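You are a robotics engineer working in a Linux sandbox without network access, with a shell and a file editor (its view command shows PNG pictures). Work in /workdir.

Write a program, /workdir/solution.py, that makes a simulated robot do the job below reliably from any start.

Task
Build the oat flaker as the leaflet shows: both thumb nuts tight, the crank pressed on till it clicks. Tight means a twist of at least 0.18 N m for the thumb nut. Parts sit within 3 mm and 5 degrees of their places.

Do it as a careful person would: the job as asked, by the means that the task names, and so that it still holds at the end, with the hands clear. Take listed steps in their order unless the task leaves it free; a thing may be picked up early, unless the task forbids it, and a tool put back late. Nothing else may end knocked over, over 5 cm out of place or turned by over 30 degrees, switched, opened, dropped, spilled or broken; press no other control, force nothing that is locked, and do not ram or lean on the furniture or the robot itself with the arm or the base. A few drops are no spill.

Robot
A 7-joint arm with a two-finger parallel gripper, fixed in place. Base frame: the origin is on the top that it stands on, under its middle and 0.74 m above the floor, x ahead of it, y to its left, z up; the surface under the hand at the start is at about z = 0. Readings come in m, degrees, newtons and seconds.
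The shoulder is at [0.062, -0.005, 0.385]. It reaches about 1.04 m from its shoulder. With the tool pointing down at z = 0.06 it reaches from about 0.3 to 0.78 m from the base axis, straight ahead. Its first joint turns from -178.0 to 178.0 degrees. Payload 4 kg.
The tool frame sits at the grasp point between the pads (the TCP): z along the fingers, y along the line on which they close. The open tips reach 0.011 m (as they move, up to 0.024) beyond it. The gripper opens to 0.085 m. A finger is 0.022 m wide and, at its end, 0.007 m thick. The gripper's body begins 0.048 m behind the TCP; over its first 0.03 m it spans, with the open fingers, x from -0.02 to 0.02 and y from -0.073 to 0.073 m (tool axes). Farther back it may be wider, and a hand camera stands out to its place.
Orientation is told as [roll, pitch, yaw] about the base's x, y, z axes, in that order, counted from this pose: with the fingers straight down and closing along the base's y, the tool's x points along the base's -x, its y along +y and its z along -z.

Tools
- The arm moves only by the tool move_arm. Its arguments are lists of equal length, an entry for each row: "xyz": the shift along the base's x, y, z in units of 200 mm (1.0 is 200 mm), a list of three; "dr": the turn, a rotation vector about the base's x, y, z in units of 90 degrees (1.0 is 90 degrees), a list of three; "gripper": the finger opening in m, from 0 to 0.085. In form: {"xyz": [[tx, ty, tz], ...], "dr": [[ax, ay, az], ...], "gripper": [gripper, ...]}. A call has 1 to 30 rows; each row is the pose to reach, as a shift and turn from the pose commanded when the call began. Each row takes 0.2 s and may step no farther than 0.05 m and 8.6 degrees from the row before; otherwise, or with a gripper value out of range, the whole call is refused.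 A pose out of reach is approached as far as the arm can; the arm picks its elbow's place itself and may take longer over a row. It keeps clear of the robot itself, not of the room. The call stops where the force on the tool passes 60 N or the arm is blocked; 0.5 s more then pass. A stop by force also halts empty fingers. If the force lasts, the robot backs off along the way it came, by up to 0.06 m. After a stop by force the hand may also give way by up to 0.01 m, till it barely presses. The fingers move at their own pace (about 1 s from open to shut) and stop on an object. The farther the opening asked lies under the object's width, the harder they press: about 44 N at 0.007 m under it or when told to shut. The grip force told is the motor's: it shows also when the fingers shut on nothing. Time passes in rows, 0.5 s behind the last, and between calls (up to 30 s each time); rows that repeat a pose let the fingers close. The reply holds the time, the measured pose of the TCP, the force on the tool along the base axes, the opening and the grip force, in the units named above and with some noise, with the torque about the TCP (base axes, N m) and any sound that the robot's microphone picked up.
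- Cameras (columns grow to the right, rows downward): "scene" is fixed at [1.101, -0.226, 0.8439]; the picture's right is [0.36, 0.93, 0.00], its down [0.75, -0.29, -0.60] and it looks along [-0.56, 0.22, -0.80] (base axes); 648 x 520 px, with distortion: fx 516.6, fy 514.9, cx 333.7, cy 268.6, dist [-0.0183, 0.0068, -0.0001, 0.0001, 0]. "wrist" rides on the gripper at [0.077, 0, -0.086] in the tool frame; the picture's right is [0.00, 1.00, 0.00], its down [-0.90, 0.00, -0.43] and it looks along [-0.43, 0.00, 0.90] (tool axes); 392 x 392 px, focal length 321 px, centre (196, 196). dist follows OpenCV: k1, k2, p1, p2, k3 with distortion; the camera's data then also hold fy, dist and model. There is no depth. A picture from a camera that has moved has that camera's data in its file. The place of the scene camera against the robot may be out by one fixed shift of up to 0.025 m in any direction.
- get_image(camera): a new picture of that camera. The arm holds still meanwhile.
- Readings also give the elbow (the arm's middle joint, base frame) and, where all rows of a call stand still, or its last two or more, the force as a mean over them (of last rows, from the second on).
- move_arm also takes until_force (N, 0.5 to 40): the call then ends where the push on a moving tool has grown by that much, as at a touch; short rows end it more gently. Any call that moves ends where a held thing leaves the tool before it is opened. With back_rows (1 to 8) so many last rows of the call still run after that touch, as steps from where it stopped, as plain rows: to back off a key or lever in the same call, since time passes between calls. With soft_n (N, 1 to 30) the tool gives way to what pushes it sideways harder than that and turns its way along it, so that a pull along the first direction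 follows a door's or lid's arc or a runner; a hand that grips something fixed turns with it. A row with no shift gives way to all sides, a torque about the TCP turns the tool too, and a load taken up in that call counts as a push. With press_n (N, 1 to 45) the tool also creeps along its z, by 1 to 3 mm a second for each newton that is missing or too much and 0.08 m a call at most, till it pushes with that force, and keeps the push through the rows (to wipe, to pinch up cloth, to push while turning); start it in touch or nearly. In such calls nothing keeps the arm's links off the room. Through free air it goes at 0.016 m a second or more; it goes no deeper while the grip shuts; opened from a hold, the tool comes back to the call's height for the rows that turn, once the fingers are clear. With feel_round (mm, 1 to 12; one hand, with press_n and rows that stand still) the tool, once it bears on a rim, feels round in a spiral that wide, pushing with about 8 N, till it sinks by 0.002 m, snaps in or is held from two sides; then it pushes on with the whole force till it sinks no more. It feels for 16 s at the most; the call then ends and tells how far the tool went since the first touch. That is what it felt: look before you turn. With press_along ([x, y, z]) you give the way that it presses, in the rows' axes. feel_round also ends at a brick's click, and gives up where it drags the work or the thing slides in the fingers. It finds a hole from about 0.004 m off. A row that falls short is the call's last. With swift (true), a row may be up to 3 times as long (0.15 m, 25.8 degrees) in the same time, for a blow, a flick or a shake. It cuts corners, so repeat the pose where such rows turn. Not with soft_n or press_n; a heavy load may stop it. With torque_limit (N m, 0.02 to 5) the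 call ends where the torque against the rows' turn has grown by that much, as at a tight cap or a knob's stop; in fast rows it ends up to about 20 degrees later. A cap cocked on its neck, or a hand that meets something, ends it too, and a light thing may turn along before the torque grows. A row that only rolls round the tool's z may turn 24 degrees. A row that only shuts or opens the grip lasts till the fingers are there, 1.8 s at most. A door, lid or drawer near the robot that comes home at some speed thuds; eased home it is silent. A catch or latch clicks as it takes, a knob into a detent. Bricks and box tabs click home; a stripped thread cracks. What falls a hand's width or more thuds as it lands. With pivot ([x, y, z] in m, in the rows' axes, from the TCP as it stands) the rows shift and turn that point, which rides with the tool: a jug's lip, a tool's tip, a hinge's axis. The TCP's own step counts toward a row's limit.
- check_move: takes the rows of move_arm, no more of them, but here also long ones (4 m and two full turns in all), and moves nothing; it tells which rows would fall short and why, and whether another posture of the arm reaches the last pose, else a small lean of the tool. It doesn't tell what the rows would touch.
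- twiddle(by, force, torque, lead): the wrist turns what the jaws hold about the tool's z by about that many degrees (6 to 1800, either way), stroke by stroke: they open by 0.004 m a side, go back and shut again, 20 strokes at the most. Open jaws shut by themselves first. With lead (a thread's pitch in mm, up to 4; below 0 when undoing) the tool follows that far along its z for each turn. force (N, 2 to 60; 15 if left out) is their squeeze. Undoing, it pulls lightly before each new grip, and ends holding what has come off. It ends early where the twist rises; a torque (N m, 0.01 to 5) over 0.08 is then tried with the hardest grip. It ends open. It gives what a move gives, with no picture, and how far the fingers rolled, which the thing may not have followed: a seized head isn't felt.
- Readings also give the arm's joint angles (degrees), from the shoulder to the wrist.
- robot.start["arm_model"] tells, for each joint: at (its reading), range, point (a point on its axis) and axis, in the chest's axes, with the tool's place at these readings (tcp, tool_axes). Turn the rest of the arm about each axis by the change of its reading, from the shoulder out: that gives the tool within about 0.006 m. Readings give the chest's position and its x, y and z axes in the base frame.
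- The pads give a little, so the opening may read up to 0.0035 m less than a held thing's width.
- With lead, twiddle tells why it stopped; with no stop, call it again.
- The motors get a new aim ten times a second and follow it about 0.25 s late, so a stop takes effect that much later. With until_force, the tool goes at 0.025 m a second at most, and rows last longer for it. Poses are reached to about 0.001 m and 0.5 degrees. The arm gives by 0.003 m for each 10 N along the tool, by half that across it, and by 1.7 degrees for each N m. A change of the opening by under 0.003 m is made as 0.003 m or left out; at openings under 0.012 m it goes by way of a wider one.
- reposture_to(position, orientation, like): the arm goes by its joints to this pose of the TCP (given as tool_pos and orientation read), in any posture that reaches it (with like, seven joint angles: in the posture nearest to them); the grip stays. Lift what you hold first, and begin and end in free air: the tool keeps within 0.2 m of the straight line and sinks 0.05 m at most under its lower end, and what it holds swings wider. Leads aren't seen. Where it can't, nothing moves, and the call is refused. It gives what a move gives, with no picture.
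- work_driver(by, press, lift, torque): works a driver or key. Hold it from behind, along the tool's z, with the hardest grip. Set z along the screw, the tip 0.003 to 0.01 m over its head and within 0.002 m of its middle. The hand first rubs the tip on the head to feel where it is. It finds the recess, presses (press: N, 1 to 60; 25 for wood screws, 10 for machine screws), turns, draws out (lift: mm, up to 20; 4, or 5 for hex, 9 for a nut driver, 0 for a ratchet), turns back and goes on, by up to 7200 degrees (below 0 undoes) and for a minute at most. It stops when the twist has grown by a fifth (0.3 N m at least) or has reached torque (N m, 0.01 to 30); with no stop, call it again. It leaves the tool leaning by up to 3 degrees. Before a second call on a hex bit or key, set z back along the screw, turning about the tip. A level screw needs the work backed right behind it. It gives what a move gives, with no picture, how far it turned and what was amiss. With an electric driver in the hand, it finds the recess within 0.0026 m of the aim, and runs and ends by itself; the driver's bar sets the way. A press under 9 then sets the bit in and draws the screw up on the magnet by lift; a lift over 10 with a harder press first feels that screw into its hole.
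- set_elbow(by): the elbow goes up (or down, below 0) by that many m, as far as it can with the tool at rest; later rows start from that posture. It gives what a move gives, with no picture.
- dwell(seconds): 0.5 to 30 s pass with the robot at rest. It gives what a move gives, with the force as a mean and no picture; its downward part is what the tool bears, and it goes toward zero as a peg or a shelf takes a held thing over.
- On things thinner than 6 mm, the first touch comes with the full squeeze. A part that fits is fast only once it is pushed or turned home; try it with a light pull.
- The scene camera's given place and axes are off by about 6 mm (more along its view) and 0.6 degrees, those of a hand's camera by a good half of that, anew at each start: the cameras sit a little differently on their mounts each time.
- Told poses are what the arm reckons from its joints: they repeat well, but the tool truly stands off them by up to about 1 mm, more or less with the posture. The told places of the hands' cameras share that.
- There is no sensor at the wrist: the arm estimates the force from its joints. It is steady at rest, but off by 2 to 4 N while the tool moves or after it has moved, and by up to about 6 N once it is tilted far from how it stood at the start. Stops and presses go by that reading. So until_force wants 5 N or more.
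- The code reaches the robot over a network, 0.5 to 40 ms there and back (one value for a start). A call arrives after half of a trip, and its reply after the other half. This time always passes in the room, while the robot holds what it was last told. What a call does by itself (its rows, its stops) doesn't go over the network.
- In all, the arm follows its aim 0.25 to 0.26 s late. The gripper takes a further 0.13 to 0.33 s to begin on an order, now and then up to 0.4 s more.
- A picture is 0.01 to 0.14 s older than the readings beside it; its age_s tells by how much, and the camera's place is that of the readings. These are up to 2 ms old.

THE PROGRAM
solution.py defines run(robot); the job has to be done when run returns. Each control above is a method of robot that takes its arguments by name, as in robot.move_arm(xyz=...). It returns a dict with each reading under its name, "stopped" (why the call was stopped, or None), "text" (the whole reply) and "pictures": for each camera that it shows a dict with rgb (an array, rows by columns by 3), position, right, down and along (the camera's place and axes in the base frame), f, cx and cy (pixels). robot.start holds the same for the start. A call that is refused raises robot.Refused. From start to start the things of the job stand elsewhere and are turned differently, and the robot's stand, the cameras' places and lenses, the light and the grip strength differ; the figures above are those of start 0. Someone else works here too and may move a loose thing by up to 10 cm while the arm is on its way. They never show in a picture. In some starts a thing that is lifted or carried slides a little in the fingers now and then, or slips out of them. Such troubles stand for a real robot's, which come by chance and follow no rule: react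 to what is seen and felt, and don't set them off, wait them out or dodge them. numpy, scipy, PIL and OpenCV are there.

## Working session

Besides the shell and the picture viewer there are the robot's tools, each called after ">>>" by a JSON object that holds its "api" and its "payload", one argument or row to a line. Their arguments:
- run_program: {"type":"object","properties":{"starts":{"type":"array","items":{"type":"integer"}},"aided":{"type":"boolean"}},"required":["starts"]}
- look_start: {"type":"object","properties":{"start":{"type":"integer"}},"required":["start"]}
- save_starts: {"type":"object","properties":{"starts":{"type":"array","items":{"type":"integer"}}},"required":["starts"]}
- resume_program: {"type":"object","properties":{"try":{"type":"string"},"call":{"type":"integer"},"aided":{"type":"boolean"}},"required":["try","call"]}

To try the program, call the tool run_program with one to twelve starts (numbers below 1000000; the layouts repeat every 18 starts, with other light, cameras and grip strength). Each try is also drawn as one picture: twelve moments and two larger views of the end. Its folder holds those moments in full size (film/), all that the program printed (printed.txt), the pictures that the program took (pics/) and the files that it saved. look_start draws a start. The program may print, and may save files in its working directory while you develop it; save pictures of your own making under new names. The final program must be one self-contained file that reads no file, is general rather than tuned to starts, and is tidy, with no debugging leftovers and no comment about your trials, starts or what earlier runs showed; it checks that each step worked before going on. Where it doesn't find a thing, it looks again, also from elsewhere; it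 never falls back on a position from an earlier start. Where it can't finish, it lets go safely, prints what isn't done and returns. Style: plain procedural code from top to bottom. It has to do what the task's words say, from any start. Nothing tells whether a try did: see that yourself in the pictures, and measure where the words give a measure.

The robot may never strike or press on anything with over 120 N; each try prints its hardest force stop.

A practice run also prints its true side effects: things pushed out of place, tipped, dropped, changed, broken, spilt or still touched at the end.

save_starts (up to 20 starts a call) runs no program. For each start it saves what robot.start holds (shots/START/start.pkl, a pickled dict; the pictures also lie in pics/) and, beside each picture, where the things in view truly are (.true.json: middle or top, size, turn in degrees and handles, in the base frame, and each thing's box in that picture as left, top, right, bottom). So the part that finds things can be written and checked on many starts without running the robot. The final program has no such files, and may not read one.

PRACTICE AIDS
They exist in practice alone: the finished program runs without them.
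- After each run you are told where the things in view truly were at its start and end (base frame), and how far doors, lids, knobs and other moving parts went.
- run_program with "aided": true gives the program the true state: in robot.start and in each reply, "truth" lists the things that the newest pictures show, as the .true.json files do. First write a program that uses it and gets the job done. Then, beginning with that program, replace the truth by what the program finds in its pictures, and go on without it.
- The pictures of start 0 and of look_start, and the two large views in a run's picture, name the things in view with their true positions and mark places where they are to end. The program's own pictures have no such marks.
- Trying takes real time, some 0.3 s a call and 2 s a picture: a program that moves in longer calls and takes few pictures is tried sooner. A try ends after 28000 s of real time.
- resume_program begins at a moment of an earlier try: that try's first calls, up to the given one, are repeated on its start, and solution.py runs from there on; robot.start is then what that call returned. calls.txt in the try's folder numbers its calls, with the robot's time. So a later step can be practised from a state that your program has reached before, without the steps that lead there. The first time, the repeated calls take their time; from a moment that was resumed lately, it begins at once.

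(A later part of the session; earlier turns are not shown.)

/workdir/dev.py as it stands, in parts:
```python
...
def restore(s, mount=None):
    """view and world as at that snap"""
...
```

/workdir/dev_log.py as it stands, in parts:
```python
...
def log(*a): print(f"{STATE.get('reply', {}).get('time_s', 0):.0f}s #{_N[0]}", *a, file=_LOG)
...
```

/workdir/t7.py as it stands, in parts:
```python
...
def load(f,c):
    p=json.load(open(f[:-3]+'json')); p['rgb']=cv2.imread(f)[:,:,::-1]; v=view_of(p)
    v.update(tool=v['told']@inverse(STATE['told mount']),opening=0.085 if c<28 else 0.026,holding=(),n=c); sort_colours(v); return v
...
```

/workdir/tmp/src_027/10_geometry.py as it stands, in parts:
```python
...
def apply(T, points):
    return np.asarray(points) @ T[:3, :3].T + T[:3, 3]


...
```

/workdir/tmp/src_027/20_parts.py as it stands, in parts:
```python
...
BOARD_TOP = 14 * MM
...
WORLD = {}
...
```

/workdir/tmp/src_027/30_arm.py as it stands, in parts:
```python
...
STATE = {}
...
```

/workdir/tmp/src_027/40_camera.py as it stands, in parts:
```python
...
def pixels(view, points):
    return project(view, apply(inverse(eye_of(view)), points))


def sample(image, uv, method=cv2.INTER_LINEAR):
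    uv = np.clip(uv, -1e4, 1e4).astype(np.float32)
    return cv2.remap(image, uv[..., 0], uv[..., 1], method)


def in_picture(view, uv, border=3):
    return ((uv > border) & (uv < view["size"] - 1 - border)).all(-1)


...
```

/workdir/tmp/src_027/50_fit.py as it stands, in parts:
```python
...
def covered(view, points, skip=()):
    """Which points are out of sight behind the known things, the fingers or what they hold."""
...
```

View /workdir/tmp/v.png

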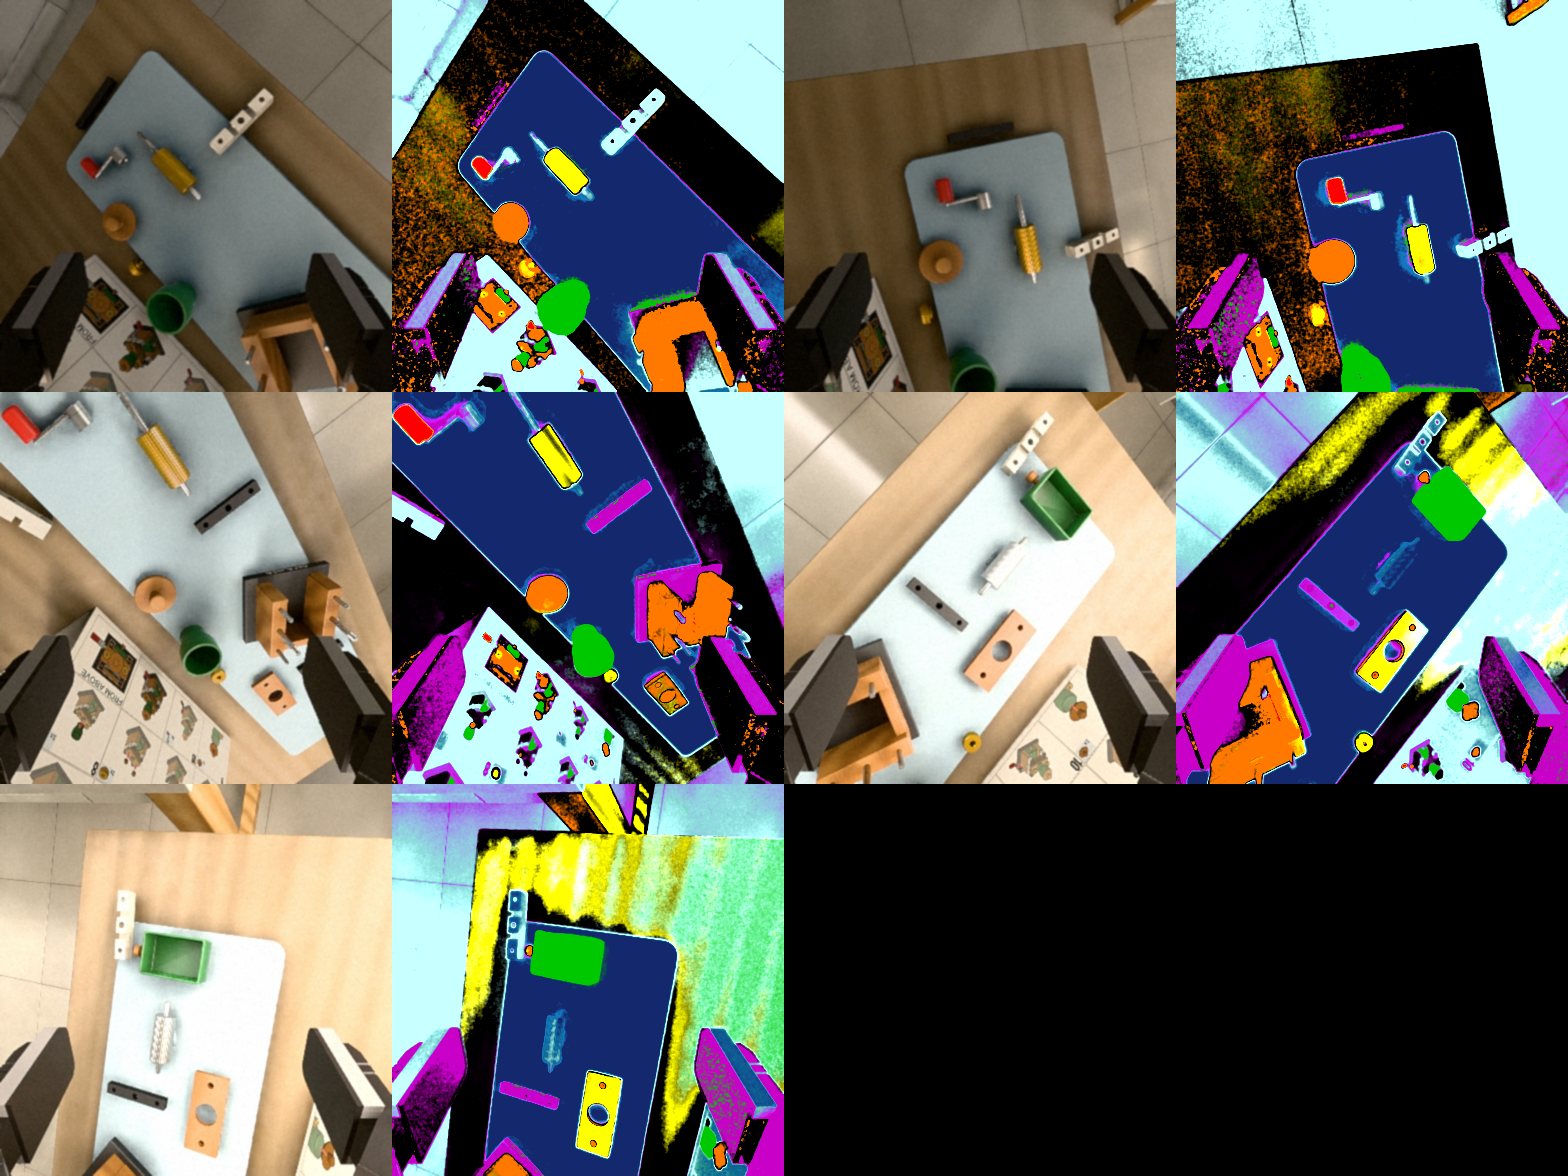

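```bash
cd /workdir && cat > t40.py <<'EOF'
exec(open('dev.py').read())
import sys
for run in sorted(os.path.basename(p) for p in glob.glob('runs/02[567]_*')):
    S=[]
    with open(f'runs/{run}/snaps.pkl','rb') as f:
        while len(S)<14: S.append(pickle.load(f))
    W=S[-1]; B=[];Tb=[]
    g=np.mgrid[-0.52:0.52:53j,-0.18:0.18:19j,0:0:1j].reshape(3,-1).T; beyond=(np.abs(g[:,:2])-(0.43,0.12)).max(1); g[:,2]=BOARD_TOP*(beyond<0)
    rows=[]
    for s in S[:7]:
        STATE.pop('board tones',None); v=restore(dict(s,world=W['world'],mount=W['mount'],seated={},held=None)); P=apply(WORLD['board']['T'],g); uv=pixels(v,P); ok=in_picture(v,uv)&~covered(v,P,('board',)); c=sample(v['rgb'],uv[None])[0]
        b=c[ok&(beyond<-0.015)]; t=c[ok&(beyond>0.015)]; rows.append(np.r_[np.median(b,0),np.median(t,0),(b.max(1)>250).mean(),(b.min(1)>250).mean()])
    r=np.array(rows); lb,lt=np.log(r[:,:3]+10),np.log(r[:,3:6]+10); d=lt-lb; k=r[:,6].argmin()
    print(run[:3]+run[9:],'board',r[:,1].min().round(),r[:,1].max().round(),'tint',(lb[k,:2]-lb[k,1:]).round(2),'table-board',d[k].round(2),'sat',r[:,6].min().round(2),r[:,6].max().round(2),r[:,7].max().round(2))
EOF
python t40.py
```

```text
0250 board 194.0 231.0 tint [-0.05 -0.01] table-board [-0.33 -0.55 -0.83] sat 0.0 0.0 0.0
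0251 board 114.0 179.0 tint [-0.13 -0.03] table-board [ 0.28  0.04 -0.22] sat 0.0 0.0 0.0
02510 board 129.0 217.0 tint [-0.17 -0.09] table-board [-0.11 -0.41 -0.75] sat 0.0 0.46 0.0
02511 board 168.0 198.0 tint [-0.1  -0.04] table-board [-0.23 -0.49 -0.78] sat 0.0 0.0 0.0
02513 board 156.0 223.0 tint [-0.17 -0.05] table-board [-0.18 -0.44 -0.76] sat 0.0 0.08 0.0
02516 board 144.0 229.0 tint [-0.06 -0.  ] table-board [-0.14 -0.38 -0.66] sat 0.0 0.0 0.0
0252 board 180.0 235.0 tint [-0.13 -0.06] table-board [-0.17 -0.46 -0.78] sat 0.0 0.41 0.0
0253 board 154.0 200.0 tint [-0.08  0.  ] table-board [-0.07 -0.29 -0.53] sat 0.0 0.0 0.0
0255 board 146.0 192.0 tint [-0.14 -0.05] table-board [ 0.1  -0.14 -0.38] sat 0.0 0.0 0.0
0256 board 170.0 231.0 tint [-0.11 -0.01] table-board [-0.47 -0.72 -1.06] sat 0.0 0.33 0.0
0257 board 93.0 146.0 tint [-0.09 -0.01] table-board [ 0.13 -0.13 -0.4 ] sat 0.0 0.0 0.0
0258 board 151.0 181.0 tint [-0.12 -0.03] table-board [ 0.19 -0.06 -0.3 ] sat 0.0 0.0 0.0
02638 board 131.0 186.0 tint [-0.17 -0.06] table-board [-0.2  -0.48 -0.83] sat 0.0 0.0 0.0
02640 board 164.0 191.0 tint [-0.13 -0.06] table-board [ 0.05 -0.18 -0.38] sat 0.0 0.02 0.0
02641 board 150.0 203.0 tint [-0.11 -0.02] table-board [ 0.11 -0.13 -0.35] sat 0.0 0.0 0.0
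02642 board 118.0 147.0 tint [-0.13 -0.07] table-board [ 0.05 -0.19 -0.45] sat 0.0 0.0 0.0
02645 board 136.0 158.0 tint [-0.08 -0.03] table-board [ 0.07 -0.2  -0.48] sat 0.0 0.0 0.0
02646 board 176.0 216.0 tint [-0.14 -0.11] table-board [-0.16 -0.42 -0.68] sat 0.0 0.36 0.0
02647 board 166.0 254.0 tint [-0.1   0.02] table-board [-0.21 -0.47 -0.82] sat 0.0 0.68 0.09
02648 board 171.0 204.0 tint [-0.14 -0.11] table-board [-0.16 -0.42 -0.7 ] sat 0.0 0.02 0.0
02649 board 174.0 226.0 tint [-0.13 -0.05] table-board [-0.11 -0.35 -0.59] sat 0.0 0.08 0.0
02650 board 111.0 156.0 tint [-0.15 -0.02] table-board [ 0.1  -0.17 -0.46] sat 0.0 0.0 0.0
02652 board 173.0 226.0 tint [-0.14 -0.03] table-board [-0.21 -0.47 -0.8 ] sat 0.0 0.24 0.0
02653 board 138.0 173.0 tint [-0.12 -0.03] table-board [-0.1  -0.39 -0.74] sat 0.0 0.0 0.0
02754 board 164.0 221.0 tint [-0.11 -0.08] table-board [-0.19 -0.46 -0.76] sat 0.0 0.23 0.0
02756 board 187.0 237.0 tint [-0.11 -0.03] table-board [-0.22 -0.48 -0.77] sat 0.0 0.31 0.0
02757 board 166.0 215.0 tint [-0.07 -0.01] table-board [-0.01 -0.26 -0.49] sat 0.0 0.0 0.0
02758 board 98.0 209.0 tint [-0.14 -0.04] table-board [-0.01 -0.27 -0.56] sat 0.0 0.08 0.0
02759 board 106.0 202.0 tint [-0.04  0.03] table-board [ 0.02 -0.23 -0.49] sat 0.0 0.05 0.0
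02760 board 154.0 208.0 tint [-0.12 -0.02] table-board [ 0.04 -0.2  -0.45] sat 0.0 0.0 0.0
02763 board 154.0 180.0 tint [-0.23 -0.11] table-board [ 0.18 -0.07 -0.3 ] sat 0.0 0.0 0.0
02765 board 127.0 187.0 tint [-0.09 -0.03] table-board [-0.1  -0.37 -0.74] sat 0.0 0.0 0.0
02766 board 207.0 253.0 tint [-0.07  0.01] table-board [-0.21 -0.47 -0.78] sat 0.0 0.74 0.45
02767 board 137.0 230.0 tint [-0.16 -0.06] table-board [-0.17 -0.47 -0.82] sat 0.0 0.35 0.0
02768 board 158.0 196.0 tint [-0.13 -0.07] table-board [-0.02 -0.26 -0.49] sat 0.0 0.0 0.0
02770 board 170.0 235.0 tint [-0.11 -0.03] table-board [-0.14 -0.38 -0.64] sat 0.0 0.04 0.0
```

```bash
cd /workdir && wc -l src/* && cat src/40_camera*
```

```text
ed.py: sub/between/notes helpers for patching. mkgrips.py RUNS -> tmp/grips.pkl, t25.py = see_grip test
which_way_round widened (t26.py 0|1 n|b tests it; t27.py overlays)
which_way_round now edges only (met + explained): right on all on-edge cases
NOTE: 024_start12 was NOT a clean success: nut 2 fell off the stud at first twiddle (false slide -> not deep enough), then went on upside down. -> always feel to contact + feel_round for nuts
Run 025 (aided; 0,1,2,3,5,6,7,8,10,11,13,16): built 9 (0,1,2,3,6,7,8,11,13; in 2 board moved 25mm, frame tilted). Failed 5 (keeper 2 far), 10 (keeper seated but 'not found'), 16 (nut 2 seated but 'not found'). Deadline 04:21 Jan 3
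025 findings: rolled grips do NOT self-straighten (15deg: stays skewed in pads, 22deg: far finger misses keeper) -> drag far parts nearer instead
025: start 16: frame+board dragged ~20mm during nut 2 (feel_round tipped frame, twiddle off-centre) -> track frame between twiddles, locate_frame after failures, resurvey board when frame moved. start 2: late shove (loaded frame) slid the board -> shove only early. start 10: keeper fell into seat -> check seats when lost over frame
025 more: keeper accepted while still on pin tops (release 5.5+near 2.8) -> go to true seat; restore orientation after feel_round; arm lateral stiffness ~1N/mm; frame has 2mm feet (tilts when 2 feet are off board); see_frame good q>=.62, bad up to .65 -> multi-start; scoop false slide in 025_7 #41; crank grip q low in 025_2 #580,#637
implemented all 025 fixes (no rolls, drags longer, shove heights/repeat, see_frame multi-start, follow_board, work_in straighten, screw_down tracking, lost_at_seat); backup tmp/src_025
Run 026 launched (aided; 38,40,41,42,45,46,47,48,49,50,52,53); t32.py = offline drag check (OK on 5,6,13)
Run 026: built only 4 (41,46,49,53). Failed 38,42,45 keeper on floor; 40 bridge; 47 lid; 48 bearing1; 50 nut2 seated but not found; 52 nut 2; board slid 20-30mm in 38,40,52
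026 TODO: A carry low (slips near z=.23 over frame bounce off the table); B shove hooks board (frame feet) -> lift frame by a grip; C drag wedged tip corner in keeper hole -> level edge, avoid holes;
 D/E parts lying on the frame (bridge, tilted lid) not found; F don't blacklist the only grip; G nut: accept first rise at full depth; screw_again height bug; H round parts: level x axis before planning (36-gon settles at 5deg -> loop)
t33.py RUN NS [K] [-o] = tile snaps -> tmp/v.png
after 026: implemented G, H, D/E wiring in locate, see_grip slide needs q>SURE
implemented A carry(), B steady_frame by grip, C drag level edges; scoop enters from the front (out=93), scoop in which_way_round; judge penalises mid-air; t36.py = why no plan
Run 027 launched (aided; 54,56,57,58,59,60,63,65,66,67,68,70), backup tmp/src_027; t37.py (drag | 0 | 1) offline carry/drag; t17 steady_frame
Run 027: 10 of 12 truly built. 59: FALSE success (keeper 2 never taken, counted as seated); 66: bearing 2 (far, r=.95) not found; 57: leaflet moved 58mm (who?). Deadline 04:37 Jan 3
   220 src/10_geometry.py
   183 src/20_parts.py
   283 src/30_arm.py
   173 src/40_camera.py
   145 src/50_fit.py
   274 src/60_search.py
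   319 src/70_grips.py
   196 src/80_watching.py
   213 src/85_handling.py
   100 src/86_nudging.py
   109 src/87_fastening.py
    77 src/90_main.py
  2292 total


# ---------------------------------------------------------------- pictures

def camera_pose(picture):
    axes = np.c_[picture["right"], picture["down"], picture["along"]]
    return pose(picture["position"], Rotation.from_matrix(axes).as_matrix())


def view_of(picture):
    rgb = cv2.GaussianBlur(picture["rgb"].astype(np.float32), (0, 0), 0.6)
    return {"told": camera_pose(picture), "rgb": rgb, "f": picture["f"],
            "centre": np.array([picture["cx"], picture["cy"]]) - 0.5, "size": np.array(rgb.shape[1::-1])}


def ramp(value, zero, one):
    return np.clip((value - zero) / (one - zero), 0, 1)


def board_places(view):
    """Where on the board's plane each pixel's ray ends, in the board's own frame."""
    eye = inverse(WORLD["board"]["T"]) @ eye_of(view)
    uv = np.stack(np.meshgrid(*map(np.arange, view["size"])), -1)
    rays = np.dstack([(uv - view["centre"]) / view["f"], np.ones(uv.shape[:2])]) @ eye[:3, :3].T
    return eye[:2, 3] + rays[..., :2] * (eye[2, 3] - BOARD_TOP) / np.maximum(-rays[..., 2:], 0.05)


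def board_tones(view, tones):
    """The board's own colour round each pixel of a view: it tells the light that falls there."""
    grid = np.mgrid[-0.4:0.4:81j, -0.1:0.1:21j, BOARD_TOP:BOARD_TOP:1j].reshape(3, -1).T
    grid = apply(WORLD["board"]["T"], grid)
    uv = pixels(view, grid)
    found = sample(tones, uv[None])[0]
    tint = found[:, :2] - found[:, 1:]
    good = in_picture(view, uv) & ~covered(view, grid, ("board",))
    known = STATE.setdefault("board tones", [])
    usual = np.median(known or (found[good] if good.any() else tones.reshape(-1, 3)), axis=0)
    good &= np.abs(tint - (usual[:2] - usual[1:])).max(1) < 0.13
    if good.sum() < 15:
        return usual
    known.append(np.median(found[good], axis=0))
    good &= found[:, 1] > known[-1][1] - 0.7
    cells = np.pad(np.where(good[:, None], found, np.nan).reshape(81, 21, 3), ((5, 5), (5, 5), (0, 0)), constant_values=np.nan)
    windows = np.lib.stride_tricks.sliding_window_view(cells, (11, 11), (0, 1)).reshape(81, 21, 3, -1)
    local = np.nanmedian(np.concatenate([windows, np.tile(known[-1][:, None], (81, 21, 1, 12))], axis=3), axis=3)
    return sample(local.astype(np.float32), np.clip((board_places(view) + (0.4, 0.1)) / 0.01, 0, (80, 20))[..., ::-1])


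def sort_colours(view):
    """How well each pixel suits each colour, judged against the board's blue; one map below the other."""
    tones = np.log(view["rgb"] + 10)
    red, light, blue = (tones - board_tones(view, tones)).transpose(2, 0, 1)
    orange, yellow, warm = red - light, light - blue, red - blue
    green = ramp(yellow - orange, 0.07, 0.2) * ramp(orange, 0.16, 0.08)
    woody = ramp(orange - 0.1 * yellow, 0.28, 0.34)
    grey = ramp(warm, 0.44, 0.34) * (1 - green)
    glare = ramp(view["rgb"][..., 0], 232, 246) * ramp(warm, 0.27, 0.35)
    ripple = cv2.morphologyEx(np.float32(light), cv2.MORPH_GRADIENT, np.ones((3, 3)))
    fluted = ramp(cv2.medianBlur(cv2.erode(cv2.blur(ripple, (3, 3)), np.ones((5, 5))), 5), 0.035, 0.07)
    maps = {"wood": woody * ramp(orange, 0.85, 0.7),
            "brass": (1 - woody) * ramp(orange, 0.1, 0.2)
            * np.maximum(glare, ramp(warm, 0.33, 0.43) * ramp(light + warm, 0.42, 0.68)),
            "green": green,
            "red": ramp(orange, 0.68, 0.9),
            "white": grey * ramp(warm, 0.1, 0.19) * ramp(light, -0.6, -0.25),
            "steel": grey * ramp(warm + 0.1 * np.clip(light, 0, 0.3) + 0.06 * fluted, 0.035, 0.095) * ramp(light, -0.9, -0.5),
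            "black": ramp(warm, 0.52, 0.38) * (1 - green) * ramp(light - 2 * np.clip(warm, -0.05, 0.1), -0.55, -0.85),
            "board": ramp(warm, 0.16, 0.06) * (1 - green) * ramp(light, -1.2, -0.8)}
    view["colours"] = np.vstack([maps[name] for name in COLOURS]).astype(np.float32)
    view["on board"] = np.float32((np.abs(board_places(view)) < (0.422, 0.114)).all(-1))


def snap():
    """A wrist picture, with where the tool stood for it."""
    view = view_of(STATE["robot"].get_image(camera="wrist")["pictures"]["wrist"])
    view.update(tool=view["told"] @ inverse(STATE["told mount"]), opening=width(), holding=())
    if STATE["held"]:
        view["holding"] = ((MODELS[STATE["held"]["kind"]], view["tool"] @ STATE["held"]["grip"]),)
    sort_colours(view)
    return view


def eye_of(view):
    return view["tool"] @ STATE["mount"] if "tool" in view else view["told"]


def project(view, points):
    """Pixels of points that are given in the camera's frame."""
    return points[..., :2] / np.maximum(points[..., 2:], 1e-3) * view["f"] + view["centre"]


def pixels(view, points):
    return project(view, apply(inverse(eye_of(view)), points))


def sample(image, uv, method=cv2.INTER_LINEAR):
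    uv = np.clip(uv, -1e4, 1e4).astype(np.float32)
    return cv2.remap(image, uv[..., 0], uv[..., 1], method)


def in_picture(view, uv, border=3):
    return ((uv > border) & (uv < view["size"] - 1 - border)).all(-1)


def board_in_scene(view):
    """The board's rough pose: the rectangle that is bluest against its surroundings, seen from above."""
    cell = 0.005
    xs = np.arange(-1.1, 1.1, cell)
    grid = np.stack(list(np.meshgrid(xs, xs)) + [np.full((len(xs), len(xs)), BOARD_TOP)], -1)
    uv = pixels(view, grid)
    rgb = sample(view["rgb"], uv) + 8
    seen = in_picture(view, uv).astype(np.float32)
    blue = np.clip(np.log(rgb[..., 2] / rgb[..., 0]), -0.5, 0.25) * seen
    best = (-np.inf, None)
    for yaw in range(0, 180, 2):
        warp = cv2.getRotationMatrix2D((len(xs) / 2, len(xs) / 2), yaw, 1)
        sums = [[cv2.boxFilter(cv2.warpAffine(a, warp, a.shape), -1, size, normalize=False, borderType=cv2.BORDER_CONSTANT)
                 for size in ((173, 49), (187, 63))] for a in (blue, seen)]
        (inner, outer), (inner_seen, outer_seen) = sums
        score = (inner / (inner_seen + 800) - (outer - inner) / (outer_seen - inner_seen + 300)) * np.sqrt(inner_seen + 1)
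        row, column = np.unravel_index(score.argmax(), score.shape)
        if score[row, column] > best[0]:
            at = cv2.invertAffineTransform(warp) @ (column, row, 1) * cell + xs[0]
            best = (score[row, column], pose((*at, 0), spin(Z, yaw)))
    return best[1]


def hidden(points, eye, skip=()):
    """Which of the points the known things hide from an eye."""
    result = np.zeros(len(points), bool)
    for name, thing in WORLD.items():
        if name not in skip and thing["kind"] not in ("table", "rest", "cradle", "room", "unknown"):
            back = inverse(thing["T"])
            swell = -0.7 * MM if thing["kind"] == "board" else 0.4 * MM
            result |= blocked(MODELS[thing["kind"]], apply(back, points), apply(back, eye), swell)
    return result


def viewpoints(target, reach, slant, apart, skip):
    """Tool poses from which the camera sees a target at a distance and slant, the handiest first.

    Directions within 35 degrees of those in `apart` count as less good."""
    leans = [np.eye(3)] + [spin(heading(a), tilt) for tilt in (15, 28, 42) for a in range(0, 360, 45)]
    turns = np.array([lean @ spin(Z, yaw) @ TOOL_DOWN for lean in leans for yaw in range(0, 360, 20)])
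    ray = STATE["mount"][:3, :3] @ unit([0, -0.1, 1])
    tools = np.tile(np.eye(4), (len(turns), 1, 1))
    tools[:, :3, :3] = turns
    tools[:, :3, 3] = target - turns @ (STATE["mount"][:3, 3] + reach * ray)
    rays = turns @ ray
    q, ok = postures(tools)
    cost = (np.abs(np.degrees(np.arccos(-rays[:, 2])) - slant) / 15) ** 2 + 0.7 * np.abs(q - joints()).max(1)
    for other in apart:
        cost += 4 * np.maximum(0, 1 - np.degrees(np.arccos(np.clip(rays @ unit(other), -1, 1))) / 35)
    spots = target + 0.02 * np.array([ORIGIN, X, -X, Y, -Y])
    found = []
    for i in np.flatnonzero(ok)[np.argsort(cost[ok])]:
        if len(found) >= 3 and cost[i] > sorted(c for c, _ in found)[2]:
            break
        if clearance(carried(tools[i], width()), limit=0.02) > 0.015 and links_clear(q[i]):
            found.append((cost[i] + 8 * hidden(spots, apply(tools[i], STATE["mount"][:3, 3]), skip).mean(), i))
    return [tools[i] for _, i in sorted(found)[:3]]


def look(target, reach, slant, earlier=(), skip=()):
    """A picture of a target, from another side than the earlier views. None if no place serves."""
    apart, stops = [target - eye_of(view)[:3, 3] for view in earlier], STATE["stops"]
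    for scale in (1, 1.25, 1.6):
        for T in viewpoints(target, reach * scale, slant, apart, skip):
            if travel(T):
                return snap()
            if STATE["stops"] > stops:
                return None
    return None
```

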